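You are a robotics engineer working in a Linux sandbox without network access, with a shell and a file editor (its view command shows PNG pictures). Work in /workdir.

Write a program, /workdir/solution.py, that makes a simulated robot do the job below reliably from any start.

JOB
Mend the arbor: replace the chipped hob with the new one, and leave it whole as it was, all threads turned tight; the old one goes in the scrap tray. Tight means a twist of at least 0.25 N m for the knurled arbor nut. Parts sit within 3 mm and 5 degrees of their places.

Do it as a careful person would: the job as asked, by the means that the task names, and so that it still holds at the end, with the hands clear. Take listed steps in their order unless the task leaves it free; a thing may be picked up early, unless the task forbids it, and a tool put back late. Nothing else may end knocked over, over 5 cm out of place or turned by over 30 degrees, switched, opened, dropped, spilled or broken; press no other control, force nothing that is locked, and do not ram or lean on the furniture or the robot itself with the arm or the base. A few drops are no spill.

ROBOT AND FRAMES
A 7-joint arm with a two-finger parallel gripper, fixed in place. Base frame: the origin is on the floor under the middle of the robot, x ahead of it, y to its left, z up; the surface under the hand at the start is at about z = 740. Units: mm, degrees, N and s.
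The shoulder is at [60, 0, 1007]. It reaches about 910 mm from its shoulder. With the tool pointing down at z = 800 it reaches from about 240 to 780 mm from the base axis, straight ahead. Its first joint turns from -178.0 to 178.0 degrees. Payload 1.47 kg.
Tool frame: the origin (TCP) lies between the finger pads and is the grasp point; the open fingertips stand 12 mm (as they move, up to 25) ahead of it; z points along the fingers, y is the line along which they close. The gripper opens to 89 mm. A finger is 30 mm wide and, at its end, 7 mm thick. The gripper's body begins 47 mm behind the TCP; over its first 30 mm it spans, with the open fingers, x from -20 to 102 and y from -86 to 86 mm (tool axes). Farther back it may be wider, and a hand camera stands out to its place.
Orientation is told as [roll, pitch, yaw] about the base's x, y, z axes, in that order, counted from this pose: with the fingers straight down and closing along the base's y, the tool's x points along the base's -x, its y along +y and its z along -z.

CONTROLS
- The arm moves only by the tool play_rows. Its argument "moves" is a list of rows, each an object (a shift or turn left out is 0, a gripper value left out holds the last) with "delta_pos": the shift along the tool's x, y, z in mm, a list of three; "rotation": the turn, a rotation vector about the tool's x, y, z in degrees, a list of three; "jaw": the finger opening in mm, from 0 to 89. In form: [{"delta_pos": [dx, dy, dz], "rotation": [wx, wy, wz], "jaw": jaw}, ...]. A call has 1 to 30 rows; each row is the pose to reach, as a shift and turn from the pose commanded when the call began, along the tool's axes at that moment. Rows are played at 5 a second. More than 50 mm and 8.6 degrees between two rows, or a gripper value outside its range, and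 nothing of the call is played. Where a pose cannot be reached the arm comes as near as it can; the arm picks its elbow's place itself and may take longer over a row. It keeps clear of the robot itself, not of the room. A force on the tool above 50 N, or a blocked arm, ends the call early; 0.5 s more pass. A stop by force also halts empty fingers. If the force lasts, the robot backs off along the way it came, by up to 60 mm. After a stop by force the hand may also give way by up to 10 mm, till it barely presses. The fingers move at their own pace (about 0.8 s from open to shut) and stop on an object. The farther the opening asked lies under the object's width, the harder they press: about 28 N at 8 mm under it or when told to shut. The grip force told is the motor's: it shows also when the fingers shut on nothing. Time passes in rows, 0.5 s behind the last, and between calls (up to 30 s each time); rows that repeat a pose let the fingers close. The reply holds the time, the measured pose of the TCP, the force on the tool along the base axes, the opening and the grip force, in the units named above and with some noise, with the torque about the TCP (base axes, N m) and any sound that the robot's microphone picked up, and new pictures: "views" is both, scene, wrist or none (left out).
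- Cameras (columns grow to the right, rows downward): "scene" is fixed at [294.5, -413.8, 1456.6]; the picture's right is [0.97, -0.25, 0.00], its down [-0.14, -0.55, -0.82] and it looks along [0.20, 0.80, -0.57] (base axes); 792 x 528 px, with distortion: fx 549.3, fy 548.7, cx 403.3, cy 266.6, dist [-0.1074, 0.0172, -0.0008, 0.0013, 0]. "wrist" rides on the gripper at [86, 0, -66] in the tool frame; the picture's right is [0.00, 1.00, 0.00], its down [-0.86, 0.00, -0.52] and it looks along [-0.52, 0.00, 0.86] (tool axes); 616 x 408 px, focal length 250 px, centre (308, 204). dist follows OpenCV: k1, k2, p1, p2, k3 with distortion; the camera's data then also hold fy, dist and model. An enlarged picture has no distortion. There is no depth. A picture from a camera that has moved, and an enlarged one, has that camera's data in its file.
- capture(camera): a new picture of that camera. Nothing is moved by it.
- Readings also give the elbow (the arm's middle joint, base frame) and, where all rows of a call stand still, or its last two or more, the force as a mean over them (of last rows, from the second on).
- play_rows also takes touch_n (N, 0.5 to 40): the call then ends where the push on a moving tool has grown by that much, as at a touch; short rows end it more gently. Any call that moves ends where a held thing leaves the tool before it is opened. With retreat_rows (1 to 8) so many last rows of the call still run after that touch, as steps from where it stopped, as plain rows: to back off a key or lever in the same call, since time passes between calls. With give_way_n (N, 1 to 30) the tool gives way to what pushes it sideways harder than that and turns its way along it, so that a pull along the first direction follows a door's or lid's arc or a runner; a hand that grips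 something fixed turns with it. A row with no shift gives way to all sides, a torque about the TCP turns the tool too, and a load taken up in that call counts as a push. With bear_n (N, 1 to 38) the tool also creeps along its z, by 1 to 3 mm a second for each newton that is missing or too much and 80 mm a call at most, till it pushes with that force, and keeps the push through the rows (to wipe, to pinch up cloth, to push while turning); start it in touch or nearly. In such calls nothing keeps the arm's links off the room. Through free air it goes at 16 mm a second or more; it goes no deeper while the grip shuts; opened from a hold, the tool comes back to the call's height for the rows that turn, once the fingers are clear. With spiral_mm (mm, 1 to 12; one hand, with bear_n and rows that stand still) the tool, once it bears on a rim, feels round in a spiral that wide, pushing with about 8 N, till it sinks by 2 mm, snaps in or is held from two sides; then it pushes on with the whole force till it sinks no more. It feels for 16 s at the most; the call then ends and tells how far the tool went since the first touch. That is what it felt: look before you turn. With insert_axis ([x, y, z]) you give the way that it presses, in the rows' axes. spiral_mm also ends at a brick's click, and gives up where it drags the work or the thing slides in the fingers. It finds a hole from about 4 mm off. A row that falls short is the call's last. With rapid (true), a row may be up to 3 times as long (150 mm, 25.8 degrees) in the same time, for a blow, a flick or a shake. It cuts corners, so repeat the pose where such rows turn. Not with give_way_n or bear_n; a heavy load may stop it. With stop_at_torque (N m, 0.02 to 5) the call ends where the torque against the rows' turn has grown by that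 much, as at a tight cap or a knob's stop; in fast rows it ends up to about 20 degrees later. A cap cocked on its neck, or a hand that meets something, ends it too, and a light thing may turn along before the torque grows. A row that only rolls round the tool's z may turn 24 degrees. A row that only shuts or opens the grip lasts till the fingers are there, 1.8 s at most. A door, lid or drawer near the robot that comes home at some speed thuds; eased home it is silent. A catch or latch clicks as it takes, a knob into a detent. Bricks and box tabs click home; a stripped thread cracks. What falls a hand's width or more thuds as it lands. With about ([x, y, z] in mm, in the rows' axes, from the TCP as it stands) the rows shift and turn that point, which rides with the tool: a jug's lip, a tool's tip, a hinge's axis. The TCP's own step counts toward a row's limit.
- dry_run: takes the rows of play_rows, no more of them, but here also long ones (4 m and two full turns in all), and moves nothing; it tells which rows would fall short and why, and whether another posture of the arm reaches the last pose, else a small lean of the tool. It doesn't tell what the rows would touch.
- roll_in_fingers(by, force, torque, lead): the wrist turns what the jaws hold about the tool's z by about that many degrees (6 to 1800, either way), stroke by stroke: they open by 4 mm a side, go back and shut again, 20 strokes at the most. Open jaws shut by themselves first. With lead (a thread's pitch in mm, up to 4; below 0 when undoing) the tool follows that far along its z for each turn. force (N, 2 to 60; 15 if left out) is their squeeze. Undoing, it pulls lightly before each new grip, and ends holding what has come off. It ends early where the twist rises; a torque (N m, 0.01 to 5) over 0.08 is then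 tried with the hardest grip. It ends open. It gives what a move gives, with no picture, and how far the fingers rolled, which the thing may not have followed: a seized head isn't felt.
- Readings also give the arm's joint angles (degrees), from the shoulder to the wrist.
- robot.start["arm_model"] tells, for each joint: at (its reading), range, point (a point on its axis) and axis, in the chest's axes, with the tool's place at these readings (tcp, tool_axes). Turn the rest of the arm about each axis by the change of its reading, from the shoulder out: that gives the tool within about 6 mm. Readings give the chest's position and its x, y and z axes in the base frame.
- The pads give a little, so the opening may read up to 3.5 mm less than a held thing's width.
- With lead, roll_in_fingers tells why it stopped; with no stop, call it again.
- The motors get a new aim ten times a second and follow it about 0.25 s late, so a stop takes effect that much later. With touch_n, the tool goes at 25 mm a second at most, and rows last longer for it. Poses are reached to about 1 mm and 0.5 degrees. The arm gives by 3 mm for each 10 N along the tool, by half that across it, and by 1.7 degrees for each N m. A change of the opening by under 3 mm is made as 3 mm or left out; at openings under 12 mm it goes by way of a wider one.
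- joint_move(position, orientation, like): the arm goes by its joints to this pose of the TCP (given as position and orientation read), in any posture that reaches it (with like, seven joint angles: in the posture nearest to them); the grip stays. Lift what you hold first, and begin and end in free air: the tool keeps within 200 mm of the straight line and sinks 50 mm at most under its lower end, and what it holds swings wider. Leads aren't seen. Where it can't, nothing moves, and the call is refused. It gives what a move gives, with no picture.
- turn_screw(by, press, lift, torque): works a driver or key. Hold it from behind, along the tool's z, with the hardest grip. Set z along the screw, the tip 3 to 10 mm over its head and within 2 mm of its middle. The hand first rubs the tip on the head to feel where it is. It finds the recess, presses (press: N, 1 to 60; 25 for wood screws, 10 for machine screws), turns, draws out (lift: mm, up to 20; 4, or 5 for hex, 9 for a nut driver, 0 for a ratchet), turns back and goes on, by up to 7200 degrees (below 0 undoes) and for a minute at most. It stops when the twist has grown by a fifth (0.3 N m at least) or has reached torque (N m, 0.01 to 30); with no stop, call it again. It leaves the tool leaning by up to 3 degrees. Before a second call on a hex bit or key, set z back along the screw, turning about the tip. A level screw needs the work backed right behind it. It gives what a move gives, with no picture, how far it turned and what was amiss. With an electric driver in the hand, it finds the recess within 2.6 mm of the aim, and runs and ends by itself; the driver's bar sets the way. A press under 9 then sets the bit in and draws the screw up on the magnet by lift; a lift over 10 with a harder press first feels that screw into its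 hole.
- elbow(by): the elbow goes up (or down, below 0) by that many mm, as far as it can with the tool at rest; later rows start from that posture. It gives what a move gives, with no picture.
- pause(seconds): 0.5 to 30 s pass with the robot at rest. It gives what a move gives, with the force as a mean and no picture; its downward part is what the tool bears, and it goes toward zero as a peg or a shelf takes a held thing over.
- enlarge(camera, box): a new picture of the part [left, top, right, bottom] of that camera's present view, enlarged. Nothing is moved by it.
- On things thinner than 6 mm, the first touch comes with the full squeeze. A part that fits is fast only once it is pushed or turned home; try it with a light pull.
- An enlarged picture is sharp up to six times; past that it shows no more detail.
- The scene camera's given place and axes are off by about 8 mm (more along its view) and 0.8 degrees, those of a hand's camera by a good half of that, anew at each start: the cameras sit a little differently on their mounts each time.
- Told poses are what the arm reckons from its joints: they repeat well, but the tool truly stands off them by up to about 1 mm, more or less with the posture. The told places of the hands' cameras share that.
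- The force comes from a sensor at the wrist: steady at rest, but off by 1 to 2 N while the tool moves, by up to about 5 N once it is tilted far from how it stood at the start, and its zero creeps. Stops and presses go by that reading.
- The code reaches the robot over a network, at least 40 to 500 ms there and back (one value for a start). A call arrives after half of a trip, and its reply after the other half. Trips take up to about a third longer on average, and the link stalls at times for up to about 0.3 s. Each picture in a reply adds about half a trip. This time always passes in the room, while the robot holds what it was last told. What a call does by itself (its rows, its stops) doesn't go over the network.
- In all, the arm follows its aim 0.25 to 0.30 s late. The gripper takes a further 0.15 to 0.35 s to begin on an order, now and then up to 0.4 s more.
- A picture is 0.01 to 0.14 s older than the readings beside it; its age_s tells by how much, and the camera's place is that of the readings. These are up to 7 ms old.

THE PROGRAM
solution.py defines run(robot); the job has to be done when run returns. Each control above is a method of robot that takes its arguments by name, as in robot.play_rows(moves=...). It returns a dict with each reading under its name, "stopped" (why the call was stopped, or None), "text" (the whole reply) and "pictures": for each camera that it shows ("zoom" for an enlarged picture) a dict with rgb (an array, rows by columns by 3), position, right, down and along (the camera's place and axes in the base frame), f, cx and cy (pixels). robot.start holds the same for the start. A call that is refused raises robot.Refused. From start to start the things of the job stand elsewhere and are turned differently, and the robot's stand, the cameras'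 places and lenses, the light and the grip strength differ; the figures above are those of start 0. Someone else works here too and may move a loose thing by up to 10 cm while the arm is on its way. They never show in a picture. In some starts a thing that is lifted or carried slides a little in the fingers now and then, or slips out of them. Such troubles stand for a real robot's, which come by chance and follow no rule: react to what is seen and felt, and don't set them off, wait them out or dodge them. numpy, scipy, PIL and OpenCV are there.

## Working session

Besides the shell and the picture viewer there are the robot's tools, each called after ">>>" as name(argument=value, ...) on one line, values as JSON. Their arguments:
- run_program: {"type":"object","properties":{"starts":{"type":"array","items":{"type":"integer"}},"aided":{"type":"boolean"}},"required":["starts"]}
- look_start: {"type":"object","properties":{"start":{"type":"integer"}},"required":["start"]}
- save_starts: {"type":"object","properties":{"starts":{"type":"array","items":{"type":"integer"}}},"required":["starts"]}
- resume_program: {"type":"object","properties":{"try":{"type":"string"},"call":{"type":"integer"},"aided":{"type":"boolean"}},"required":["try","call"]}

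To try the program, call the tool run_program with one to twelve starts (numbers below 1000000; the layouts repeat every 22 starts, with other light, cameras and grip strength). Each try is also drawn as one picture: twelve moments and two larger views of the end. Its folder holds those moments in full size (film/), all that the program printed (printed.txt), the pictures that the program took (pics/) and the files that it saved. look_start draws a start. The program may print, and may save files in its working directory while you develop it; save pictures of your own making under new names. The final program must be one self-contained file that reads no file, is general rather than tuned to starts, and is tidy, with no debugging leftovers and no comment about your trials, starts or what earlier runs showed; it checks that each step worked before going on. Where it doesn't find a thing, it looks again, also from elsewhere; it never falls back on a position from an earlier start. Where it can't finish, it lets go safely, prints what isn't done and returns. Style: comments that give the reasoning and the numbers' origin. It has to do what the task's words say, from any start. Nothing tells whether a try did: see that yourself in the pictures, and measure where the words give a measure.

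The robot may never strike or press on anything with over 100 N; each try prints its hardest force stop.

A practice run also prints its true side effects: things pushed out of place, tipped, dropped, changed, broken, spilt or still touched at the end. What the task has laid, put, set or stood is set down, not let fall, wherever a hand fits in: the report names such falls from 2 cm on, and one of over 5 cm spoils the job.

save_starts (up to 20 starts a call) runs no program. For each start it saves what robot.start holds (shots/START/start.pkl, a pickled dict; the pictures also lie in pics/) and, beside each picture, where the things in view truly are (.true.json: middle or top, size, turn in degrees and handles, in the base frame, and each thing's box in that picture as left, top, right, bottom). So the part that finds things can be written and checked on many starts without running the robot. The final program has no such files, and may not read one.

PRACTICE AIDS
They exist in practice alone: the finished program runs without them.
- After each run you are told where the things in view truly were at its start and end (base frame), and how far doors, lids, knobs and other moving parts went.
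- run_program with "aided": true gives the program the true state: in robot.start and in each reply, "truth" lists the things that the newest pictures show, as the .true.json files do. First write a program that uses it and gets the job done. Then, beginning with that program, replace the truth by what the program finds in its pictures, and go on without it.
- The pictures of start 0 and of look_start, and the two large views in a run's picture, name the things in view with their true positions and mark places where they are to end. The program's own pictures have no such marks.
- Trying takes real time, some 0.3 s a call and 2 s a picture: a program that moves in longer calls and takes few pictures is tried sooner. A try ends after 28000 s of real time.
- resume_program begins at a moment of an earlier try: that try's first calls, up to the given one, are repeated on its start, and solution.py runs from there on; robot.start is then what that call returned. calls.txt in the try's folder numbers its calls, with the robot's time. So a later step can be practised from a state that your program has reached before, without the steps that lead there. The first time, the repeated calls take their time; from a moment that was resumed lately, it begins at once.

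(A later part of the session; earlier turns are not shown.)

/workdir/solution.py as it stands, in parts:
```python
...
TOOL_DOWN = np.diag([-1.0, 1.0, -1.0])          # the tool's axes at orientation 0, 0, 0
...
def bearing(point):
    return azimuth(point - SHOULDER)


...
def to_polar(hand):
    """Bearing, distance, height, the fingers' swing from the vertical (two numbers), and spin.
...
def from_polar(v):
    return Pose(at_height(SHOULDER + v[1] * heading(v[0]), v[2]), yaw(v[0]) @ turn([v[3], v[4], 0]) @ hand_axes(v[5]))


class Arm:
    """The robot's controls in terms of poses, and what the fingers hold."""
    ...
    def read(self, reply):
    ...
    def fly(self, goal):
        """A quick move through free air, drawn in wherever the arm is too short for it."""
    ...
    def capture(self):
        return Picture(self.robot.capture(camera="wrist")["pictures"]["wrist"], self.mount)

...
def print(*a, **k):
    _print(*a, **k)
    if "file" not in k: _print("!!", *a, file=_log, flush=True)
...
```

>>> run_program(starts=[0,6,15,20], aided=true)

```text
start 0: the program ran to its end; ended at 326 s after 184 calls; force stops 0; side effects: none; picture: runs/009_start0/film.png
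truly, at the start (base frame, mm): milling arbor middle [616.0, 318.0, 838.0], turned -99.0 degrees; short spacing ring middle [616.0, 318.0, 812.0], turned 171.0 degrees; hob middle [450.0, 509.0, 772.0], turned -128.0 degrees; long spacing ring middle [616.0, 318.0, 869.0], turned 171.0 degrees; running bush middle [616.0, 318.0, 895.0], turned 171.0 degrees; medium spacing ring middle [616.0, 318.0, 918.0], turned 171.0 degrees; knurled arbor nut middle [616.0, 318.0, 936.0], turned -99.0 degrees; chipped hob middle [616.0, 318.0, 838.0], turned 171.0 degrees; scrap tray top [593.0, 89.0, 744.0], turned -67.0 degrees
truly, at the end (base frame, mm): milling arbor middle [616.0, 318.0, 838.0], turned -99.0 degrees; short spacing ring middle [616.0, 318.0, 812.0], turned 171.0 degrees; hob middle [450.0, 509.0, 772.0], turned -128.0 degrees; long spacing ring middle [457.0, 84.0, 751.0], turned 138.0 degrees; running bush middle [373.0, 460.0, 755.0], turned -162.0 degrees; medium spacing ring middle [365.0, 212.0, 748.0], turned 156.0 degrees; knurled arbor nut middle [457.0, 224.0, 750.0], turned -143.0 degrees; chipped hob middle [616.0, 318.0, 838.0], turned 171.0 degrees; scrap tray top [593.0, 89.0, 744.0], turned -67.0 degrees
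truly, parts that move: brown postal box left lid wing turns from 90 (shut) to 0 (open) degrees: 0 at the start, 0 to 0 on the way, 0 at the end; brown postal box left back ear turns from 90 (shut) to 0 (open) degrees: 0 at the start, 0 to 0 on the way, 0 at the end; brown postal box left side turns from 90 (shut) to 0 (open) degrees: 0 at the start, 0 to 0 on the way, 0 at the end; brown postal box back wall turns from 90 (shut) to 0 (open) degrees: -0 at the start, -0 to -0 on the way, -0 at the end; brown postal box left front ear turns from 90 (shut) to 0 (open) degrees: 0 at the start, 0 to 0 on the way, 0 at the end; brown postal box lid flap turns from 90 (shut) to 0 (open) degrees: 0 at the start, 0 to 0 on the way, 0 at the end; brown postal box lid turns from 90 (shut) to 0 (open) degrees: 0 at the start, 0 to 0 on the way, 0 at the end
Stopped: the chipped hob was not found.
Not done: remove the chipped hob, refit the new hob, refit the long ring, refit the bush, refit the medium ring, refit the nut

start 6: the program ran to its end; ended at 634 s after 346 calls; force stops 0; side effects: none; picture: runs/009_start6/film.png
truly, at the start (base frame, mm): milling arbor middle [533.0, 406.0, 838.0], turned -21.0 degrees; short spacing ring middle [533.0, 406.0, 812.0], turned -111.0 degrees; hob middle [234.0, 444.0, 760.0], turned 40.0 degrees; long spacing ring middle [533.0, 406.0, 869.0], turned -111.0 degrees; running bush middle [533.0, 406.0, 895.0], turned -111.0 degrees; medium spacing ring middle [533.0, 406.0, 918.0], turned -111.0 degrees; knurled arbor nut middle [533.0, 406.0, 936.0], turned -21.0 degrees; chipped hob middle [533.0, 406.0, 838.0], turned -111.0 degrees; scrap tray top [669.0, 225.0, 744.0], turned -55.0 degrees
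truly, at the end (base frame, mm): milling arbor middle [533.0, 406.0, 838.0], turned -21.0 degrees; short spacing ring middle [533.0, 406.0, 812.0], turned -111.0 degrees; hob middle [234.0, 444.0, 760.0], turned 40.0 degrees; long spacing ring middle [533.0, 406.0, 869.0], turned -111.0 degrees; running bush middle [352.0, 441.0, 755.0], turned -66.0 degrees; medium spacing ring middle [553.0, 176.0, 748.0], turned -132.0 degrees; knurled arbor nut middle [412.0, 223.0, 750.0], turned -86.0 degrees; chipped hob middle [533.0, 406.0, 838.0], turned -111.0 degrees; scrap tray top [669.0, 225.0, 744.0], turned -55.0 degrees; urethane spring middle [480.0, 198.0, 770.0], turned -64.0 degrees; scrap tray middle [669.0, 225.0, 755.0], turned -55.0 degrees
long ring: the arm fell short; looking again
long ring: the arm fell short; looking again
long ring: the arm fell short; looking again
long ring: the arm fell short; looking again
long ring: the arm fell short; looking again
long ring: the arm fell short; looking again
long ring: the arm fell short; looking again
long ring: the arm fell short; looking again
Stopped: the long ring would not go where it belongs.
Not done: remove the long ring, remove the chipped hob, refit the new hob, refit the long ring, refit the bush, refit the medium ring, refit the nut

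start 15: the program ran to its end; ended at 128 s after 72 calls; force stops 0; side effects: arbor top is still touched; picture: runs/009_start15/film.png
truly, at the start (base frame, mm): milling arbor middle [401.0, -378.0, 838.0], turned -178.0 degrees; short spacing ring middle [401.0, -378.0, 812.0], turned 92.0 degrees; hob middle [524.0, -221.0, 767.0], turned 44.0 degrees; long spacing ring middle [401.0, -378.0, 869.0], turned 92.0 degrees; running bush middle [401.0, -378.0, 895.0], turned 92.0 degrees; medium spacing ring middle [401.0, -378.0, 918.0], turned 92.0 degrees; knurled arbor nut middle [401.0, -378.0, 936.0], turned -178.0 degrees; chipped hob middle [401.0, -378.0, 838.0], turned 92.0 degrees; scrap tray top [342.0, -655.0, 744.0], turned -123.0 degrees; urethane spring middle [297.0, -488.0, 770.0], turned -143.0 degrees
truly, at the end (base frame, mm): milling arbor middle [401.0, -378.0, 838.0], turned -178.0 degrees; short spacing ring middle [401.0, -378.0, 812.0], turned 92.0 degrees; hob middle [524.0, -221.0, 767.0], turned 44.0 degrees; long spacing ring middle [401.0, -378.0, 869.0], turned 92.0 degrees; running bush middle [401.0, -378.0, 895.0], turned 92.0 degrees; medium spacing ring middle [400.0, -377.0, 1062.0], turned 93.0 degrees; knurled arbor nut middle [416.0, -193.0, 750.0], turned 159.0 degrees; chipped hob middle [401.0, -378.0, 838.0], turned 92.0 degrees; scrap tray top [342.0, -655.0, 744.0], turned -123.0 degrees; urethane spring middle [297.0, -488.0, 770.0], turned -143.0 degrees; scrap tray middle [342.0, -655.0, 755.0], turned -123.0 degrees
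Stopped: it found no way there; nothing moved.
Not done: remove the medium ring, remove the bush, remove the long ring, remove the chipped hob, refit the new hob, refit the long ring, refit the bush, refit the medium ring, refit the nut
The hand could not be cleared: it found no way there; nothing moved.

start 20: the program ran to its end; ended at 575 s after 354 calls; force stops 0; side effects: none; picture: runs/009_start20/film.png
truly, at the start (base frame, mm): milling arbor middle [565.0, 459.0, 838.0], turned -39.0 degrees; short spacing ring middle [565.0, 460.0, 812.0], turned -129.0 degrees; hob middle [238.0, 517.0, 772.0], turned 51.0 degrees; long spacing ring middle [565.0, 460.0, 869.0], turned -129.0 degrees; running bush middle [565.0, 460.0, 895.0], turned -129.0 degrees; medium spacing ring middle [565.0, 460.0, 918.0], turned -129.0 degrees; knurled arbor nut middle [565.0, 459.0, 936.0], turned -39.0 degrees; chipped hob middle [565.0, 459.0, 838.0], turned -129.0 degrees; scrap tray top [676.0, 292.0, 744.0], turned -48.0 degrees
truly, at the end (base frame, mm): milling arbor middle [565.0, 459.0, 838.0], turned -39.0 degrees; short spacing ring middle [565.0, 460.0, 812.0], turned -130.0 degrees; hob middle [565.0, 460.0, 838.0], turned -130.0 degrees; long spacing ring middle [299.0, 452.0, 751.0], turned -113.0 degrees; running bush middle [436.0, 232.0, 755.0], turned -138.0 degrees; medium spacing ring middle [588.0, 208.0, 748.0], turned -144.0 degrees; knurled arbor nut middle [380.0, 476.0, 750.0], turned -80.0 degrees; chipped hob middle [666.0, 289.0, 764.0], turned -156.0 degrees; scrap tray top [676.0, 292.0, 744.0], turned -48.0 degrees; urethane spring middle [507.0, 243.0, 770.0], turned -59.0 degrees; scrap tray middle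 [676.0, 292.0, 755.0], turned -48.0 degrees
Stopped: the new hob would not go where it belongs.
Not done: refit the new hob, refit the long ring, refit the bush, refit the medium ring, refit the nut
```

```bash
cd /workdir; cut -c1-170 runs/009_start0/log.txt | head -n 120
```

```text
  .1 straighten<survey<mend  p[ 360.4  374.  1079.4] F[ 0.   0.  -0.1] T[-0.01, -0.01, 0.0] 88.8 j[45, 0, 5, 98, 0, 81, 0] t4 
  .2 fly<travel<look_from  p[ 499.7  257.5 1099.2] F[-0.1  0.  -0.1] T[-0.01, -0.01, 0.0] 88.8 j[41, -9, -10, 112, -2, 57, 1] t5 
  .3 capture pic1
  .4 fly<travel<look_from  p[ 565.2  290.5 1003.8] F[ 0.   0.1 -0.3] T[-0.01, -0.01, 0.0] 88.8 j[39, 6, -10, 109, 2, 44, -1] t7 
  .5 enlarge pic2
    best_match [616.5 320.5 943. ] lean0.0 yaw0.0 0.42
    refine [616.3 320.5 938.4] lean0.0 yaw0.0 0.57
  .6 fly<travel<look_from  p[626.1 263.4 980.1] F[0.  0.1 0.1] T[-0.03, 0.0, 0.01] 88.8 j[18, 27, 0, 80, 21, 70, -88] t11 
  .7 enlarge pic3
    best_match [613.5 319.8 940. ] lean0.0 yaw0.0 0.43
    refine [613.5 319.8 937. ] lean0.0 yaw0.0 0.96
  .8 fly<travel<look_from  p[568.7 356.9 980.5] F[-0.2 -0.1 -0.1] T[0.0, -0.02, 0.03] 88.8 j[64, 29, -30, 81, -5, 67, 80] t16 
  .9 fly<travel<look_from  p[568.5 357.4 980.2] F[ 0.  -0.1  0. ] T[-0.01, -0.01, 0.02] 88.8 j[64, 29, -29, 81, -5, 67, 80] t17 
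  .10 enlarge pic4
    best_match [617.7 317.7 937. ] lean0.0 yaw0.0 0.41
    refine [617.7 318.  936.9] lean0.0 yaw-0.0 0.89
  .11 fly<travel<look_from  p[604.  310.1 990.5] F[ 0.1 -0.1  0.2] T[0.02, 0.01, 0.01] 88.8 j[39, 32, -15, 69, 8, 78, -4] t20 
  .12 enlarge pic5
    best_match [613.5 318.7 937. ] lean0.0 yaw0.0 0.44
    refine [613.4 318.6 936.2] lean0.0 yaw-0.0 0.73
  .13 fly<travel<look_from  p[600.5 311.5 988.6] F[0.2 0.2 0.2] T[-0.04, 0.04, 0.0] 88.8 j[42, 8, -11, 125, 12, 1, -9] t22 
  .14 enlarge pic6
    best_match [618.3 321.4 946. ] lean0.0 yaw0.0 0.39
    refine [619.1 321.9 941.5] lean0.0 yaw0.0 0.60
* calibrate True [ 1.3  3.8 -7.7] [0.1 0.  0.1] [615.3 318.1 936. ] [616.0, 318.0, 838.0]
  .15 fly<travel<look_from  p[ 416.6  204.5 1098.5] F[ 0.  -0.1  0. ] T[0.02, 0.02, 0.02] 88.8 j[46, -29, -12, 128, -9, 60, 7] t25 
  .16 capture pic7
== remove nut call 16
  .17 fly<travel<look_from  p[582.7 257.7 999.4] F[-0.1 -0.2  0. ] T[0.03, -0.01, 0.02] 88.8 j[44, 7, -18, 110, 3, 43, -2] t27 
  .18 enlarge pic8
  .19 fly<travel<look_from  p[546.4 321.8 999.7] F[ 0.1 -0.1 -0.1] T[0.01, 0.01, 0.01] 88.8 j[47, 7, -14, 110, 2, 43, -1] t29 
  .20 enlarge pic9
    best_match [615.3 317.3 946. ] lean0.0 yaw0.0 0.44
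    best_match [615.4 317.9 946. ] lean0.0 yaw0.0 0.43
    refine [615.3 317.9 944.7] lean0.8 yaw0.0 0.79
* inspect nut [615.3 318.1 946. ] p[615.3 317.9 944.7] lean 0.0 err[-0.7 -0.1 -1.3] yaw99.0 tilt 0
  .21 set_jaws<reach<unscrew  p[546.6 321.5 999.6] F[ 0.  -0.1  0.1] T[0.03, 0.01, 0.02] 60.1 j[47, 7, -14, 110, 2, 43, -1] t30 
  .22 fly<travel<reach  p[615.3 318.1 991.5] F[ 0.  -0.1 -0.1] T[0.01, 0.0, 0.01] 60.1 j[40, 36, -17, 63, 10, 81, -5] t32 
  .23 fly<travel<reach  p[615.6 317.8 974.3] F[ 0.  -0.3  0.1] T[0.04, 0.0, 0.02] 60.1 j[40, 36, -17, 66, 10, 78, -5] t33 
  .24 move<settle<reach  p[615.7 317.9 974.4] F[-0.1 -0.1  0. ] T[0.0, -0.01, 0.01] 60.1 j[40, 36, -17, 65, 10, 79, -5] t34 
  .25 feel<reach<unscrew touch=3 p[615.2 318.2 950.7] F[-0.2 -0.1  0.2] T[0.02, -0.02, 0.01] 60.1 j[40, 36, -16, 69, 10, 75, -5] t36 
  .26 move<settle<reach  p[615.3 318.2 951. ] F[-0.2 -0.1  0.1] T[0.01, -0.03, 0.02] 60.1 j[40, 36, -16, 69, 10, 75, -5] t37 
  .27 roll<regrip_nut<unscrew  p[615.7 318.3 950.9] F[-0.5  0.2  0.1] T[0.05, -0.11, -0.03] 37.7 j[56, 42, -43, 68, 28, 78, 151] t40 
  .28 roll<unscrew<remove  p[615.9 318.1 952.3] F[ 3.1  0.8 -0.4] T[-0.03, -0.02, -0.03] 37.7 j[23, 35, 9, 69, -5, 74, -151] t44 
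  .29 roll<regrip_nut<unscrew  p[615.4 318.4 953.3] F[ 1.3 -0.4  1.4] T[0.1, 0.09, -0.02] 37.2 j[56, 42, -42, 69, 27, 78, 143] t49 
  .30 roll<unscrew<remove  p[615.7 318.2 954.5] F[ 0.3 -0.5  2.8] T[0.02, -0.01, -0.01] 37.2 j[23, 35, 10, 69, -6, 75, -159] t52 
  .31 roll<regrip_nut<unscrew  p[615.1 317.7 953.7] F[ 0.  -0.2  0. ] T[0.01, -0.01, -0.01] 37.7 j[55, 41, -41, 69, 26, 78, 143] t58 
  .32 roll<unscrew<remove  p[615.2 317.9 954.6] F[ 0.1 -0.2  0.2] T[0.01, 0.0, 0.02] 37.7 j[22, 35, 10, 69, -6, 75, -159] t61 
  .33 roll<regrip_nut<unscrew  p[615.3 317.7 954.1] F[-0.7  0.2  0.1] T[0.01, 0.0, -0.01] 37.9 j[56, 42, -43, 68, 28, 79, 142] t66 
  .34 roll<unscrew<remove  p[615.2 318.2 955.6] F[-0.4 -0.2 -0.2] T[0.02, -0.01, 0.01] 37.9 j[22, 35, 11, 69, -6, 75, -159] t71 
  .35 roll<regrip_nut<unscrew  p[615.3 318.  956.7] F[ 0.1 -0.3  0. ] T[-0.01, 0.0, -0.01] 37.2 j[55, 42, -43, 67, 28, 79, 142] t76 
  .36 roll<unscrew<remove  p[615.2 318.2 957.9] F[0.  0.2 0.1] T[-0.02, 0.01, 0.02] 36.8 j[22, 36, 11, 68, -7, 75, -159] t80 
  .37 move<unscrew<remove  p[615.2 318.2 957.9] F[ 0.8  0.6 -7.8] T[0.04, -0.09, 0.02] 36.8 j[22, 36, 11, 68, -6, 76, -159] t81 
  .38 move<unscrew<remove  p[615.2 318.2 957.9] F[-1.2 -0.8  0. ] T[-0.02, 0.04, 0.02] 36.8 j[22, 36, 11, 68, -7, 75, -159] t82 
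  .39 roll<regrip_nut<unscrew  p[615.3 318.3 957.6] F[0.  0.1 0.1] T[0.0, -0.01, -0.01] 37.7 j[55, 42, -42, 67, 27, 79, 142] t87 
  .40 roll<unscrew<remove  p[615.4 318.1 958.6] F[ 0.  -0.2  0.1] T[0.0, 0.01, 0.0] 37.7 j[22, 35, 11, 69, -7, 75, -160] t90 
  .41 move<unscrew<remove  p[615.  318.1 962.2] F[-0.2  0.  -1.2] T[-0.01, -0.02, 0.01] 37.7 j[22, 35, 11, 68, -7, 76, -160] t91 
  .42 set_jaws<close_on<grasp  p[615.1 318.1 962.7] F[-0.1 -0.1 -1.1] T[0.0, -0.03, 0.02] 37.7 j[22, 35, 11, 68, -7, 76, -160] t92 
  .43 feel<slide<remove touch=5 p[615.3 318.  970.6] F[-0.2 -0.1 -1.1] T[0.0, -0.03, 0.01] 37.7 j[22, 35, 11, 67, -7, 77, -160] t93 
* slid nut 941.0 944.1
  .44 enlarge pic10
    best_match [616.6 318.3 963.4] lean0.1 yaw-166.6 0.47
    best_match [616.  318.2 963.9] lean0.1 yaw-166.6 0.43
    refine [615.9 318.3 964. ] lean0.2 yaw-166.6 0.73
* load nut shift [-0.4  0.1  0.1] turn [-0. -0.  0.] p[615.5 318.1 964. ] lean 0.1 err[ 0.6  0.2 -2. ] yaw173.4 tilt 0
  .45 fly<travel<look_from  p[614.5 318.1 991.9] F[-0.1 -0.1 -0.9] T[0.0, -0.02, 0.01] 37.7 j[22, 35, 12, 63, -7, 81, -160] t95 
  .46 fly<travel<look_from  p[400.2 192.4 995.8] F[ 0.   0.1 -1.1] T[-0.04, 0.02, 0.0] 37.7 j[20, -30, 8, 145, 6, 46, -20] t100 
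  .47 fly<travel<look_from  p[379.4 179.6 996.4] F[ 0.   0.  -1.1] T[-0.02, 0.0, 0.02] 37.7 j[17, -37, 10, 151, 9, 46, -7] t101 
  .48 capture pic11
* spot nut [456. 224. 740.]
  .49 fly<travel<set_down  p[455.6 224.8 845.1] F[-0.2  0.2 -0.9] T[-0.02, -0.03, 0.01] 37.7 j[14, 7, 15, 129, -2, 43, 1] t103 
  .50 fly<travel<set_down  p[456.1 224.  811.7] F[-0.1 -0.1 -1.1] T[0.0, -0.03, 0.02] 37.7 j[14, 11, 14, 131, -4, 37, 2] t104 
  .51 feel<set_down<park touch=2 p[456.1 224.2 764.9] F[-0.1 -0.1 -0.2] T[-0.03, -0.05, 0.01] 37.7 j[15, 18, 13, 131, -8, 30, 5] t107 @ 12: touch
  .52 feel<set_down<park touch=2 p[456.  224.3 764.8] F[-0.8 -0.3  0.6] T[-0.01, -0.02, 0.0] 37.7 j[15, 18, 13, 131, -8, 30, 5] t108 @ 2: touch
  .53 set_jaws<release<let_go  p[456.1 224.3 764.9] F[-0.2 -0.1  0. ] T[-0.02, -0.02, 0.01] 58.0 j[15, 18, 13, 131, -8, 30, 5] t109 
  .54 let_go<set_down<park  p[455.4 224.7 810.1] F[-0.2 -0.2 -0.2] T[0.02, -0.02, 0.01] 58.0 j[14, 12, 15, 131, -4, 37, 3] t111 
== remove medium ring call 54
  .55 fly<travel<look_from  p[456.  224.4 845.5] F[-0.3 -0.2 -0.1] T[0.02, -0.04, 0.01] 58.0 j[14, 7, 15, 129, -2, 43, 1] t112 
  .56 fly<travel<look_from  p[538.3 273.7 989.7] F[-0.2  0.   0. ] T[0.0, -0.03, 0.0] 58.0 j[14, 1, 15, 118, 0, 40, 0] t114 
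  .57 enlarge pic12
    best_match [615.3 317.9 936. ] lean0.0 yaw-150.1 0.39
    refine [615.1 317.9 936. ] lean0.0 yaw-150.1 0.72
    refine [615.1 317.9 936. ] lean0.0 yaw170.7 0.78
    find_notch [615.1 317.9 936. ] lean0.0 yaw170.7 0.55
* arbor [615.1 317.9 936. ] 170.7 [([616.0, 318.0, 838.0], 171.0)]
    best_match [615.1 317.9 928. ] lean0.0 yaw170.7 0.52
* on_arbor medium ring p[615.1 317.9 928. ] lean 0.0 err[-0.9 -0.1  2. ] yaw-0.3 tilt 0
* grip medium ring [array([ 29.8, 639.7, 970.5,   0. ,  -0. ,  -3.1])] 0.0
  .58 set_jaws<reach<take_on_shaft  p[538.2 273.6 989.7] F[-0.1 -0.1  0. ] T[0.0, -0.02, 0.0] 58.0 j[14, 1, 15, 118, 0, 40, 0] t115 
  .59 fly<travel<reach  p[615.5 318.1 992.3] F[-0.3 -0.2 -0.1] T[0.03, -0.05, 0.01] 58.0 j[20, 36, 14, 63, -8, 81, 7] t116 
  .60 fly<travel<reach  p[615.6 318.  974. ] F[-0.1 -0.1 -0.1] T[0.0, -0.01, 0.0] 58.0 j[20, 36, 14, 66, -8, 78, 7] t118 
  .61 move<settle<reach  p[615.5 318.2 974. ] F[-0.2 -0.1  0. ] T[0.0, -0.03, 0.01] 58.0 j[20, 36, 14, 66, -8, 78, 7] t119 
  .62 feel<reach<take_on_shaft touch=3 p[614.8 318.  937.6] F[-0.2  0.   0. ] T[-0.01, -0.03, 0.0] 58.0 j[20, 36, 14, 72, -9, 72, 7] t121 
  .63 move<settle<reach  p[614.8 318.1 938.1] F[-0.1 -0.1  0. ] T[0.01, -0.01, 0.0] 58.0 j[20, 36, 14, 72, -9, 72, 7] t122 
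  .64 set_jaws<close_on<grasp  p[615.  318.  938.1] F[-0.1 -0.3  0. ] T[-0.03, -0.05, 0.0] 35.6 j[20, 36, 14, 71, -8, 73, 7] t123 
  .65 move<ease<take_on_shaft  p[615.  318.  938.1] F[ 0.2 -0.4  0.1] T[-0.02, -0.05, 0.0] 35.6 j[20, 36, 14, 71, -8, 73, 7] t124 
  .66 feel<slide<remove touch=5 p[615.5 317.5 970. ] F[-0.3 -0.2 -1. ] T[0.01, -0.04, 0.01] 35.6 j[20, 36, 14, 66, -8, 78, 7] t126 
* slid medium ring 941.0 943.9
  .67 enlarge pic13
    best_match [615.5 317.6 957.1] lean0.1 yaw170.7 0.38
    best_match [615.3 318.1 957.1] lean0.1 yaw170.7 0.44
    refine [615.  318.  956.7] lean0.3 yaw170.7 0.75
    refine [615.  318.  956.7] lean0.1 yaw171.1 0.61
    find_notch [615.  318.  956.7] lean0.1 yaw171.1 0.63
* load medium ring shift [-0.3 -0.6  3.2] turn [-0.  -0.  -0.4] p[615.  318.  956.7] lean 0.1 err[-1.   0.  -1.3] yaw0.1 tilt 0
  .68 fly<travel<look_from  p[615.6 317.7 992.7] F[-0.3 -0.1 -0.7] T[0.01, -0.05, 0.0] 35.6 j[21, 36, 14, 62, -8, 82, 7] t128 
  .69 fly<travel<look_from  p[290.8 161.2 995.6] F[-0.2  0.1 -0.8] T[-0.03, -0.04, -0.01] 35.6 j[22, -60, 9, 161, 12, 58, -10] t131 
  .70 capture pic14
* spot medium ring [364. 212. 740.]
  .71 fly<travel<set_down  p[363.8 212.4 845. ] F[-0.2  0.1 -0.6] T[-0.02, -0.04, 0.01] 35.6 j[9, -7, 25, 147, 5, 40, 18] t133 
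  .72 fly<travel<set_down  p[364.3 211.9 814.6] F[-0.3  0.1 -0.9] T[-0.02, -0.05, 0.01] 35.6 j[9, -2, 25, 148, 3, 34, 20] t134 
  .73 feel<set_down<park touch=2 p[364.2 211.8 767.9] F[-0.3  0.  -0.1] T[-0.03, -0.02, 0.0] 35.6 j[9, 6, 24, 149, -5, 25, 26] t137 @ 12: touch
  .74 feel<set_down<park touch=2 p[364.2 211.9 767.9] F[-0.2  0.  -0.1] T[-0.02, -0.02, 0.0] 35.6 j[9, 6, 24, 149, -5, 25, 26] t138 @ 2: touch
  .75 set_jaws<release<let_go  p[364.2 211.9 767.9] F[-0.2 -0.  -0. ] T[0.01, -0.01, 0.0] 55.6 j[9, 6, 24, 149, -5, 25, 26] t140 
  .76 let_go<set_down<park  p[363.4 211.7 813.5] F[-0.3  0.  -0.1] T[0.0, -0.04, 0.0] 55.6 j[9, -2, 25, 148, 3, 33, 20] t141 
== remove bush call 76
  .77 fly<travel<look_from  p[364.5 211.6 992.2] F[-0.3  0.  -0.1] T[-0.01, -0.04, 0.0] 55.6 j[10, -21, 21, 132, 8, 67, 15] t143 
  .78 fly<travel<look_from  p[536.5 292.1 989.3] F[-0.3 -0.1 -0.1] T[0.0, -0.05, 0.0] 55.6 j[10, 3, 21, 116, -2, 40, 1] t145 
  .79 enlarge pic15
    best_match [615.1 317.9 936. ] lean0.0 yaw170.7 0.36
```

```bash
cd /workdir && for s in 0 20; do grep -v '^  \.' runs/009_start$s/log.txt | grep -B1 '^\*\|^!!\|^==' | grep -v '^--' | cut -c1-150 | tail -n 45; done
```

```text
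== remove bush call 76
    find_notch [615.  318.1 936. ] lean0.0 yaw171.9 0.53
* arbor [615.  318.1 936. ] 171.9 [([616.0, 318.0, 838.0], 171.0)]
    best_match [615.  318.1 911.5] lean0.0 yaw171.9 0.71
* on_arbor bush p[615.  318.1 911.5] lean 0.0 err[-1.   0.1  1.5] yaw0.9 tilt 0
* grip bush [array([ 29.8, 639.7, 973. ,   0. ,  -0. ,  -1.9])] 0.0
* slid bush 941.0 944.2
    find_notch [614.7 317.9 972.5] lean0.1 yaw171.1 0.47
* load bush shift [-0.  -0.3  1.7] turn [-0.  -0.   0.9] p[614.7 317.9 972.5] lean 0.1 err[-1.3 -0.  -0.5] yaw0.1 tilt 0
* spot bush [372. 460. 740.]
== remove long ring call 100
    find_notch [615. 318. 936.] lean0.0 yaw171.2 0.54
* arbor [615. 318. 936.] 171.2 [([616.0, 318.0, 838.0], 171.0)]
    best_match [615.  318.  885.5] lean0.0 yaw171.2 0.29
* on_arbor long ring p[615.  318.  885.5] lean 0.0 err[-1.  -0.   5.5] yaw0.2 tilt 0
* grip long ring [array([ 29.8, 639.6, 979.5,   0. ,  -0. ,  -2.6])] 0.0
* slid long ring 941.0 944.0
    find_notch [614.6 318.4 959.5] lean0.1 yaw171.4 0.66
* load long ring shift [-0.  -0.4  6.5] turn [-0.   0.  -0.2] p[614.6 318.4 959.5] lean 0.1 err[-1.4  0.4 -0.5] yaw0.4 tilt 0
* spot long ring [456.  84. 740.]
== remove chipped hob call 122
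    find_notch [615.1 318.1 936. ] lean0.0 yaw171.1 0.58
* arbor [615.1 318.1 936. ] 171.1 [([616.0, 318.0, 838.0], 171.0)]
    best_match [615.1 318.1 865. ] lean0.0 yaw171.1 0.17
* on_arbor chipped hob truth ([616.0, 318.0, 838.0], 171.0, 0)
    refine [612.4 322.3 802.6] lean33.0 yaw1.7 0.24
* inspect chipped hob [615.1 318.1 780. ] truth ([616.0, 318.0, 838.0], 171.0, 0)
    refine [696.4 -68.1 773.8] lean34.4 yaw-3.4 0.29
* inspect chipped hob [712. -54. 786.] truth ([616.0, 318.0, 838.0], 171.0, 0)
    refine [420.3 170.6 766. ] lean32.7 yaw4.9 0.27
* inspect chipped hob [425. 163. 786.] truth ([616.0, 318.0, 838.0], 171.0, 0)
    refine [699.9 -73.4 772.8] lean33.8 yaw-3.4 0.22
* inspect chipped hob [710.4 -59.2 786. ] truth ([616.0, 318.0, 838.0], 171.0, 0)
    refine [421.6 169.4 773.9] lean6.7 yaw-0.2 0.29
* inspect chipped hob [426. 162. 786.] truth ([616.0, 318.0, 838.0], 171.0, 0)
    refine [699.3 -70.1 780.1] lean24.1 yaw-0.0 0.25
* inspect chipped hob [716.3 -63.  786. ] truth ([616.0, 318.0, 838.0], 171.0, 0)
    refine [696.4 -70.3 772.5] lean34.2 yaw0.0 0.23
* inspect chipped hob [706.9 -47.9 786. ] truth ([616.0, 318.0, 838.0], 171.0, 0)
    refine [697.  -66.4 778.6] lean34.4 yaw4.9 0.26
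* inspect chipped hob [712. -76. 786.] truth ([616.0, 318.0, 838.0], 171.0, 0)
!! Stopped: the chipped hob was not found.
!! Not done: remove the chipped hob, refit the new hob, refit the long ring, refit the bush, refit the medium ring, refit the nut
== free_hand chipped hob call 182
== end calls 184 pics 43 cpu 34
    find_notch [399.8 375.3 855. ] lean0.0 yaw-131.6 0.65
* load new hob shift [-0.3 -0.  -0.3] turn [ 0.  -0.   0.3] p[399.8 375.3 855. ] lean 0.0 err[ 0.8  0.3 -0. ] yaw-0.6 tilt 0
* spot new hob [400. 376. 740.]
== refit new hob call 256
    find_notch [400.5 376.6 779.6] lean0.0 yaw-132.0 0.75
* inspect new hob [400.7 376.5 779.8] p[400.5 376.6 779.6] lean 0.0 err[ 0.5  0.6 -0.4] yaw-0.0 tilt 0
* grip new hob [array([ 47.9, 504. , 773. ,   0.1, -48. ,   0.1]), array([ 42.3, 679.4, 977.3,   6.7, -47.5,   8. ])] 20.5
* grip new hob [array([ 42.3, 679.4, 977.3,   6.7, -47.5,   8. ])] 10.3
* grip new hob [array([ 47.9, 507.7, 774.6,   0. ,  -0. ,   0.1]), array([ 47.9, 506.9, 775. ,   0. ,  -0. ,   0. ])] 0.0
    find_notch [399.9 376.3 854.4] lean0.1 yaw-132.1 0.74
* load new hob shift [-0.3  0.  -0.1] turn [-0.  -0.   0.1] p[399.9 376.3 854.4] lean 0.1 err[ 0.9  0.3 -0.6] yaw-0.1 tilt 0
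* spot new hob [400. 376. 740.]
== refit new hob call 279
    find_notch [400.8 376.2 779.7] lean0.0 yaw-131.9 0.68
* inspect new hob [400.7 375.9 779.5] p[400.8 376.2 779.7] lean 0.0 err[ 0.8  0.2 -0.3] yaw0.1 tilt 0
* grip new hob [array([ 47.8, 503.9, 773.1,   0.3, -48. ,   0.3]), array([ 42.3, 679.4, 977.3,   6.7, -47.5,   8. ])] 20.5
* grip new hob [array([ 42.3, 679.4, 977.3,   6.7, -47.5,   8. ])] 10.3
* grip new hob [array([ 47.8, 507.6, 774.7,   0. ,  -0. ,   0.3]), array([ 47.9, 506.9, 775. ,   0. ,  -0. ,   0. ])] 0.0
    find_notch [400.6 375.4 854.4] lean0.3 yaw-131.4 0.74
* load new hob shift [-0.1  0.1 -0.1] turn [-0.   0.  -0.5] p[400.6 375.4 854.4] lean 0.3 err[ 0.5  0.4 -0.6] yaw0.6 tilt 0
* spot new hob [400. 376. 740.]
== refit new hob call 301
    find_notch [400.6 376.3 779.9] lean0.0 yaw-132.6 0.73
* inspect new hob [400.8 376.2 779.6] p[400.6 376.3 779.9] lean 0.0 err[ 0.6  0.3 -0.1] yaw0.4 tilt 0
* grip new hob [array([ 47.9, 503.9, 773.2,  -0.4, -48. ,  -0.5]), array([ 42.3, 679.4, 977.3,   6.7, -47.5,   8. ])] 20.5
* grip new hob [array([ 42.3, 679.4, 977.3,   6.7, -47.5,   8. ])] 10.3
* grip new hob [array([ 47.9, 507.6, 774.9,   0. ,  -0. ,  -0.5]), array([ 47.9, 506.9, 775. ,   0. ,  -0. ,   0. ])] 0.0
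    find_notch [400.6 376.1 855.8] lean0.1 yaw-132.1 0.66
* load new hob shift [-0.1  0.1  0.1] turn [ 0.  -0.  -0.5] p[400.6 376.1 855.8] lean 0.1 err[ 0.6  0.  -0.2] yaw0.9 tilt 0
* spot new hob [400. 376. 740.]
== refit new hob call 324
    find_notch [400.7 376.4 779.5] lean0.0 yaw-132.6 0.72
* inspect new hob [400.8 375.7 780.2] p[400.7 376.4 779.5] lean 0.0 err[ 0.7  0.4 -0.5] yaw0.4 tilt 0
* grip new hob [array([ 47.9, 504. , 772.8,  -0.4, -48. ,  -0.4]), array([ 42.3, 679.4, 977.3,   6.7, -47.5,   8. ])] 20.5
    find_notch [400.3 376.9 856. ] lean0.0 yaw-132.7 0.55
* load new hob shift [ 0.4  0.1 -0. ] turn [ 0. -0. -0.] p[400.3 376.9 856. ] lean 0.0 err[0.3 0.9 0. ] yaw0.3 tilt 0
    find_notch [565.3 459.8 936. ] lean0.0 yaw-129.7 0.70
* arbor [565.3 459.8 936. ] -129.7 [([565.0, 459.0, 838.0], -129.0)]
    find_notch [565.4 460.1 996.4] lean0.1 yaw-129.5 0.59
* load new hob shift [ 0.3 -0.1 -0.1] turn [ 0.1 -0.  -0.1] p[565.4 460.1 996.4] lean 0.1 err[0.3 0.  0.4] yaw0.5 tilt 0
* slid new hob 818.0 818.0
!! Stopped: the new hob would not go where it belongs.
!! Not done: refit the new hob, refit the long ring, refit the bush, refit the medium ring, refit the nut
== free_hand new hob call 351
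== end calls 354 pics 61 cpu 14
```

```bash
cd /workdir && grep '^  \.\|^!!\|^==' runs/009_start15/log.txt | sed 's/ F\[.*\] \([0-9.]* j\)/ \1/' | cut -c1-150 | sed -n '1,16p;44,80p'; echo; grep '^  \.\|^!!\|^==' runs/009_start6/log.txt | sed 's/ F\[.*\] \([0-9.]* j\)/ \1/' | cut -c1-150 | grep -m2 -B22 -A5 '^!!'
```

```text
  .1 straighten<survey<mend  p[ 234.8 -447.3 1079.9] 88.8 j[-60, 0, -8, 97, 0, 82, 0] t3 
  .2 fly<travel<look_from  p[ 329.2 -298.4 1098.3] 88.8 j[-55, -30, 6, 130, 4, 60, -3] t5 
  .3 capture pic1
  .4 fly<travel<look_from  p[ 362.2 -335.5 1004.5] 88.8 j[-55, -18, 6, 136, 3, 42, -2] t7 
  .5 enlarge pic2
  .6 fly<travel<look_from  p[ 346.8 -403.2  980.5] 88.8 j[-51, 2, -12, 114, 23, 63, -95] t10 
  .7 enlarge pic3
  .8 fly<travel<look_from  p[ 432.2 -325.8  979.9] 88.8 j[-31, 2, -1, 114, -22, 63, 94] t16 
  .9 fly<travel<look_from  p[ 432.1 -326.   980.1] 88.8 j[-31, 2, -1, 114, -22, 63, 94] t16 
  .10 enlarge pic4
  .11 fly<travel<look_from  p[ 385.9 -366.7  990.6] 88.8 j[-40, 3, -7, 109, 0, 67, 0] t20 
  .12 enlarge pic5
  .13 fly<travel<look_from  p[ 392.9 -372.4  988.4] 88.8 j[-47, -14, -1, 150, -2, -1, 2] t22 
  .14 enlarge pic6
  .15 fly<travel<look_from  p[ 336.1 -304.6 1099.1] 88.8 j[-45, -28, -1, 129, -1, 59, 1] t24 
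  .16 capture pic7
  .43 set_jaws<close_on<grasp  p[ 400.4 -376.2  962.5] 37.7 j[-48, 7, 1, 108, 0, 63, -160] t90 
  .44 feel<slide<remove touch=5 p[ 400.3 -376.6  969.7] 37.7 j[-48, 7, 1, 108, 0, 64, -160] t91 
  .45 enlarge pic10
  .46 fly<travel<look_from  p[ 400.6 -376.7  992.7] 37.7 j[-48, 6, 0, 105, 0, 68, -160] t93 
  .47 fly<travel<look_from  p[ 339.1 -149.7  995.2] 37.7 j[-76, -63, 36, 154, 44, 67, -36] t98 
  .48 fly<travel<look_from  p[ 339.3 -149.9  995.2] 37.7 j[-76, -63, 36, 154, 44, 67, -36] t99 
  .49 capture pic11
  .50 fly<travel<set_down  p[ 416.2 -192.4  844.6] 37.7 j[-117, -26, 87, 138, 36, 49, -25] t101 
  .51 fly<travel<set_down  p[ 415.8 -191.7  810.7] 37.7 j[-126, -26, 99, 139, 39, 43, -27] t102 
  .52 feel<set_down<park touch=2 p[ 415.5 -192.2  764.5] 37.2 j[-138, -30, 114, 139, 48, 37, -32] t105 @ 12: touch
  .53 feel<set_down<park touch=2 p[ 416.  -192.5  764. ] 37.2 j[-139, -30, 114, 139, 48, 37, -33] t106 @ 2: touch
  .54 set_jaws<release<let_go  p[ 416.  -192.5  764. ] 57.6 j[-139, -30, 114, 139, 48, 37, -33] t108 
  .55 let_go<set_down<park  p[ 415.4 -192.5  808.9] 57.6 j[-127, -26, 99, 139, 39, 42, -27] t109 
== remove medium ring call 55
  .56 fly<travel<look_from  p[ 415.9 -191.9  845.1] 57.6 j[-116, -25, 87, 138, 35, 48, -24] t110 
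  .57 fly<travel<look_from  p[ 341.  -310.7  990.9] 57.6 j[-104, -38, 49, 140, 41, 52, -30] t112 
  .58 enlarge pic12
  .59 set_jaws<reach<take_on_shaft  p[ 341.4 -310.4  990.5] 57.6 j[-104, -38, 49, 140, 41, 52, -30] t114 
  .60 fly<travel<reach  p[ 400.5 -376.1  992.4] 57.6 j[-162, -18, 106, 104, 18, 70, -17] t115 
  .61 fly<travel<reach  p[ 399.8 -376.6  973.8] 57.6 j[-162, -19, 107, 106, 19, 68, -18] t116 
  .62 move<settle<reach  p[ 400.  -376.5  973.9] 57.6 j[-162, -19, 107, 106, 19, 68, -18] t117 
  .63 feel<reach<take_on_shaft touch=3 p[ 399.5 -375.7  936.4] 57.6 j[-164, -22, 109, 110, 23, 63, -20] t120 
  .64 move<settle<reach  p[ 400.1 -376.6  936.2] 57.6 j[-164, -22, 109, 110, 23, 63, -20] t121 
  .65 set_jaws<close_on<grasp  p[ 400.1 -376.6  936.1] 35.5 j[-164, -22, 109, 110, 23, 63, -20] t122 
  .66 move<ease<take_on_shaft  p[ 400.1 -376.6  936.1] 35.5 j[-164, -22, 109, 110, 23, 63, -20] t123 
  .67 feel<slide<remove touch=5 p[ 399.5 -376.4  970.3] 35.5 j[-162, -19, 107, 107, 20, 67, -18] t125 
  .68 enlarge pic13
  .69 fly<travel<look_from  p[ 400.1 -376.5  992.7] 35.5 j[-161, -18, 105, 104, 18, 71, -17] t127 
  .70 straighten<travel<look_from  p[ 399.8 -376.2 1079.1] 35.5 j[-163, -16, 104, 91, 16, 84, -15] t128 
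!! Stopped: it found no way there; nothing moved.
!! Not done: remove the medium ring, remove the bush, remove the long ring, remove the chipped hob, refit the new hob, refit the long ring, refit the 
== free_hand medium ring call 70
!! The hand could not be cleared: it found no way there; nothing moved.
== end calls 70 pics 13 cpu 3

  .120 capture pic24
  .121 fly<travel<look_from  p[443.7 137.3 843.7] 67.7 j[14, -8, 6, 157, 3, 10, -2] t225 
  .122 enlarge pic25
  .123 fly<travel<look_from  p[414.7 202.3 843.9] 67.7 j[20, -8, 10, 157, 5, 10, -3] t226 
  .124 enlarge pic26
  .125 fly<travel<look_from  p[414.5 201.6 992.2] 67.7 j[21, -27, 8, 145, 5, 41, -4] t232 
  .126 fly<travel<look_from  p[778.   96.8 990.6] 67.7 j[7, 36, 0, 68, 0, 55, 0] t236 
  .127 fly<travel<look_from  p[777.6  96.7 843.6] 67.7 j[8, 44, -1, 80, 1, 35, 0] t238 
  .128 enlarge pic27
  .129 fly<travel<look_from  p[763.8 170.2 843.3] 67.7 j[13, 44, 0, 80, 0, 35, 0] t239 
  .130 enlarge pic28
  .131 fly<travel<look_from  p[764.2 169.7 992.5] 67.7 j[13, 36, 0, 67, 0, 55, 0] t245 
  .132 fly<travel<look_from  p[ 603.8  152.4 1099.3] 67.7 j[14, 0, 1, 101, 0, 57, 0] t247 
  .133 capture pic29
  .134 fly<travel<look_from  p[433.7 143.8 992.3] 67.7 j[17, -28, 3, 146, 3, 42, -2] t249 
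  .135 fly<travel<look_from  p[432.4 143.8 843.7] 67.7 j[17, -9, 4, 159, 3, 10, -2] t251 
  .136 enlarge pic30
  .137 fly<travel<look_from  p[402.8 206.6 844.2] 67.7 j[24, -9, 8, 158, 6, 11, -4] t253 
  .138 enlarge pic31
  .139 fly<travel<look_from  p[402.7 206.9 992.7] 67.7 j[23, -28, 6, 146, 5, 42, -4] t258 
  .140 fly<travel<look_from  p[226.   84.1 992. ] 67.7 j[23, -89, 1, 169, 2, 80, -3] t260 
  .141 fly<travel<look_from  p[226.5  84.6 907.6] 67.7 j[70, -115, -34, 181, -47, 100, 40] t263 
!! long ring: the arm fell short; looking again
== free_hand long ring call 141
  .142 set_jaws<free_hand<mend  p[226.5  84.3 907.7] 55.5 j[70, -115, -34, 181, -47, 100, 40] t264 
  .143 straighten<free_hand<mend  p[ 226.2   84.1 1080.7] 55.5 j[85, -85, -14, 148, -31, 102, 45] t266 
  .144 straighten<free_hand<mend  p[ 488.4  217.5 1079.8] 55.5 j[30, 0, -3, 97, 0, 81, 0] t269 
== remove long ring call 144
--
  .146 enlarge pic32
  .147 fly<travel<look_from  p[465.5 395.8 973.5] 55.5 j[38, 5, 5, 116, 0, 38, 0] t273 
  .148 enlarge pic33
  .149 fly<travel<look_from  p[ 442.5  328.5 1099.3] 55.5 j[35, -10, 4, 113, 1, 57, -1] t276 
  .150 capture pic34
  .151 fly<travel<look_from  p[ 364.5  262.2 1098.9] 55.5 j[35, -30, 3, 130, 2, 60, -2] t278 
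  .152 capture pic35
  .153 fly<travel<look_from  p[443.1 138.9 843.8] 55.5 j[22, -8, -2, 157, -1, 10, 1] t281 
  .154 enlarge pic36
  .155 fly<travel<look_from  p[413.6 203.1 844.6] 55.5 j[28, -8, 1, 157, 0, 10, 0] t283 
  .156 enlarge pic37
  .157 fly<travel<look_from  p[414.  201.9 991.8] 55.5 j[28, -27, 1, 145, 1, 41, 0] t288 
  .158 fly<travel<look_from  p[776.7  95.6 991.1] 55.5 j[11, 36, -6, 68, 4, 54, -2] t292 
  .159 fly<travel<look_from  p[776.6  96.3 844.1] 55.5 j[11, 44, -5, 80, 5, 35, -3] t294 
  .160 enlarge pic38
  .161 fly<travel<look_from  p[763.6 168.9 844.5] 55.5 j[17, 44, -5, 80, 6, 35, -3] t295 
  .162 enlarge pic39
  .163 fly<travel<look_from  p[763.1 168.8 992.6] 55.5 j[17, 36, -5, 68, 4, 55, -2] t302 
  .164 fly<travel<look_from  p[ 604.2  152.8 1099.1] 55.5 j[21, 1, -5, 100, 0, 58, 0] t304 
  .165 capture pic40
  .166 fly<travel<look_from  p[226.   82.7 992.7] 55.5 j[26, -89, 0, 169, 0, 80, 0] t307 
  .167 fly<travel<look_from  p[226.6  84.  908.1] 55.5 j[70, -115, -34, 181, -47, 99, 40] t309 
!! long ring: the arm fell short; looking again
== free_hand long ring call 167
  .168 set_jaws<free_hand<mend  p[226.7  83.8 908.4] 55.5 j[70, -115, -34, 181, -47, 99, 40] t310 
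  .169 straighten<free_hand<mend  p[ 226.    83.6 1080.8] 55.5 j[85, -85, -14, 148, -31, 102, 45] t312 
  .170 straighten<free_hand<mend  p[ 489.2  216.1 1079.9] 55.5 j[30, 0, -3, 97, 0, 81, 0] t315 
== remove long ring call 170
```

```bash
cd /workdir && cat src/[a-d]_*.py > solution.py && cat >> solution.py <<'EOF'
np.set_printoptions(precision=1, suppress=True)
def run(robot):
    from unittest.mock import Mock
    class R: pass
    st=dict(robot.start)
    if 'wrist' not in st.get('pictures',{}):
        st=robot.capture(camera='wrist')
    r=R(); r.start=st; r.play_rows=robot.play_rows; r.joint_move=robot.joint_move
    a=Arm(r); d=bearing(a.aim.p)
    def show(t): print(t,[int(j) for j in a.joints],to_polar(a.pose))
    show('start')
    def jm(v,like):
        g=from_polar(v); ang=Rotation.from_matrix(g.axes@TOOL_DOWN).as_euler('xyz',degrees=True)
        try:
            a.read(robot.joint_move(position=g.p.tolist(),orientation=ang.tolist(),**({'like':[float(x) for x in like]} if like else {}))); a.aim=g; show(f'jm {v[1:3]} ok'); return True
        except robot.Refused as e: print('jm',v[1:3],like,e)
    def el(by):
        try: rep=robot.elbow(by=by); a.read(rep); show(f'elbow {by} {rep["elbow"]} {rep["stopped"]}')
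        except robot.Refused as e: print('elbow',e)
    el(200)
    a.fly(from_polar([d,330,1080,0,0,0])); show('near')
    el(200); el(200)
    a.fly(from_polar([d,600,1000,0,0,0])); show('out')
    a.fly(from_polar([d,600,1000,0,0,160])); show('spin')
    el(200)
    a.fly(from_polar([d+30,320,1000,0,-20,0])); show('near2')
    a.fly(from_polar([d+30,420,850,0,0,0])); show('low')
    a.fly(from_polar([d+30,420,1080,0,0,0])); show('up')
    a.fly(from_polar([d+30,520,1080,0,0,0])); show('out')
    d+=30
    for v,l in (([d,480,1080,0,0,0],[d,10,0,100,0,70,0]),([d,600,1080,0,0,0],[d,30,0,70,0,80,0]),([d,350,1080,0,0,0],[d,-25,0,120,0,85,0])):
        jm(v,l)
EOF
```

```text
(no output)
```

>>> resume_program(try="009_start15", call=70, aided=true)

```text
start 15: the program crashed; ended at 128 s after 1 calls; force stops 0; side effects: arbor top is still touched; picture: runs/010_start15/film.png
truly, at the start (base frame, mm): milling arbor middle [401.0, -378.0, 838.0], turned -178.0 degrees; short spacing ring middle [401.0, -378.0, 812.0], turned 92.0 degrees; hob middle [524.0, -221.0, 767.0], turned 44.0 degrees; long spacing ring middle [401.0, -378.0, 869.0], turned 92.0 degrees; running bush middle [401.0, -378.0, 895.0], turned 92.0 degrees; medium spacing ring middle [401.0, -378.0, 918.0], turned 92.0 degrees; knurled arbor nut middle [401.0, -378.0, 936.0], turned -178.0 degrees; chipped hob middle [401.0, -378.0, 838.0], turned 92.0 degrees; scrap tray top [342.0, -655.0, 744.0], turned -123.0 degrees; urethane spring middle [297.0, -488.0, 770.0], turned -143.0 degrees
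truly, at the end (base frame, mm): milling arbor middle [401.0, -378.0, 838.0], turned -178.0 degrees; short spacing ring middle [401.0, -378.0, 812.0], turned 92.0 degrees; hob middle [524.0, -221.0, 767.0], turned 44.0 degrees; long spacing ring middle [401.0, -378.0, 869.0], turned 92.0 degrees; running bush middle [401.0, -378.0, 895.0], turned 92.0 degrees; medium spacing ring middle [400.0, -377.0, 1062.0], turned 93.0 degrees; knurled arbor nut middle [416.0, -193.0, 750.0], turned 159.0 degrees; chipped hob middle [401.0, -378.0, 838.0], turned 92.0 degrees; scrap tray top [342.0, -655.0, 744.0], turned -123.0 degrees; urethane spring middle [297.0, -488.0, 770.0], turned -143.0 degrees; scrap tray middle [342.0, -655.0, 755.0], turned -123.0 degrees
Traceback (most recent call last):
  File "solution.py", line 675, in run
    a=Arm(r); d=bearing(a.aim.p)
  File "solution.py", line 484, in __init__
    self.read(robot.start)
    ~~~~~~~~~^^^^^^^^^^^^^
  File "solution.py", line 494, in read
    self.pose = Pose(reply["position"],
                     ~~~~~^^^^^^^^^^^^
KeyError: 'position'
```

```bash
cd /workdir && sed -i "s/st=robot.capture(camera='wrist')/st['pictures']=robot.capture(camera='wrist')['pictures']/" solution.py && cp solution.py dev/x1.py
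```

```text
(no output)
```

>>> resume_program(try="009_start15", call=70, aided=true)

```text
start 15: the program ran to its end; ended at 159 s after 16 calls; force stops 0; side effects: arbor top is still touched; picture: runs/011_start15/film.png
truly, at the start (base frame, mm): milling arbor middle [401.0, -378.0, 838.0], turned -178.0 degrees; short spacing ring middle [401.0, -378.0, 812.0], turned 92.0 degrees; hob middle [524.0, -221.0, 767.0], turned 44.0 degrees; long spacing ring middle [401.0, -378.0, 869.0], turned 92.0 degrees; running bush middle [401.0, -378.0, 895.0], turned 92.0 degrees; medium spacing ring middle [401.0, -378.0, 918.0], turned 92.0 degrees; knurled arbor nut middle [401.0, -378.0, 936.0], turned -178.0 degrees; chipped hob middle [401.0, -378.0, 838.0], turned 92.0 degrees; scrap tray top [342.0, -655.0, 744.0], turned -123.0 degrees; urethane spring middle [297.0, -488.0, 770.0], turned -143.0 degrees
truly, at the end (base frame, mm): milling arbor middle [401.0, -378.0, 838.0], turned -178.0 degrees; short spacing ring middle [401.0, -378.0, 812.0], turned 92.0 degrees; hob middle [524.0, -221.0, 767.0], turned 44.0 degrees; long spacing ring middle [401.0, -378.0, 869.0], turned 92.0 degrees; running bush middle [401.0, -378.0, 895.0], turned 92.0 degrees; medium spacing ring middle [393.0, -108.0, 1061.0], turned 116.0 degrees; knurled arbor nut middle [416.0, -193.0, 750.0], turned 159.0 degrees; chipped hob middle [401.0, -378.0, 838.0], turned 92.0 degrees; scrap tray top [342.0, -655.0, 744.0], turned -123.0 degrees
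start [-163, -16, 104, 91, 16, 84, -15] [ -47.9  506.9 1079.2   -0.1   -0.     3.8]
elbow 200 [150.0, -31.9, 1289.1] None [-169, -12, 114, 91, 11, 83, -11] [ -47.9  507.1 1080.1   -0.1   -0.     3.8]
near [-156, 49, 135, 123, -32, 96, 35] [ -47.9  329.8 1080.1   -0.    -0.3   -0.1]
elbow 200 [-88.9, -44.9, 1261.0] None [-174, 39, 143, 124, -22, 89, 23] [ -47.8  329.8 1080.5   -0.    -0.1   -0.1]
elbow 200 [-88.9, -44.9, 1261.0] None [-174, 39, 143, 124, -22, 89, 23] [ -47.8  329.8 1080.6   -0.    -0.1   -0.1]
out [-87, 38, 60, 76, -32, 83, 18] [ -47.9  599.9 1000.8    0.2   -0.    -0.3]
spin [-93, 53, 83, 74, -53, 94, -132] [-47.9 599.7 999.6  -0.2   0.1 159.8]
elbow 200 [171.2, -134.0, 1249.1] None [-52, 25, 5, 77, -2, 77, -158] [ -47.8  600.7 1000.5   -0.1    0.   159.7]
near2 [-19, -48, 1, 156, 1, 52, -2] [ -18.1  320.2 1000.6    0.4  -19.9    0.4]
low [-20, 1, 2, 136, 0, 42, 0] [-18.  420.1 849.8   0.    0.3  -0. ]
up [-19, -11, 1, 110, 0, 80, 0] [ -17.9  419.2 1080.4   -0.1    0.    -0.1]
out [-19, 8, 1, 88, 0, 83, 0] [ -17.9  520.3 1080.1    0.    -0.    -0.1]
jm [480, 1080] ok [-19, 0, 1, 98, 0, 81, 0] [ -17.9  479.8 1079.6    0.    -0.    -0.1]
jm [600, 1080] ok [-18, 27, 0, 60, 0, 91, 0] [ -17.9  600.4 1080.     0.    -0.    -0.1]
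jm [350, 1080] ok [-18, -24, 0, 122, 0, 82, 0] [ -17.9  350.1 1079.8   -0.1    0.1   -0.1]
```

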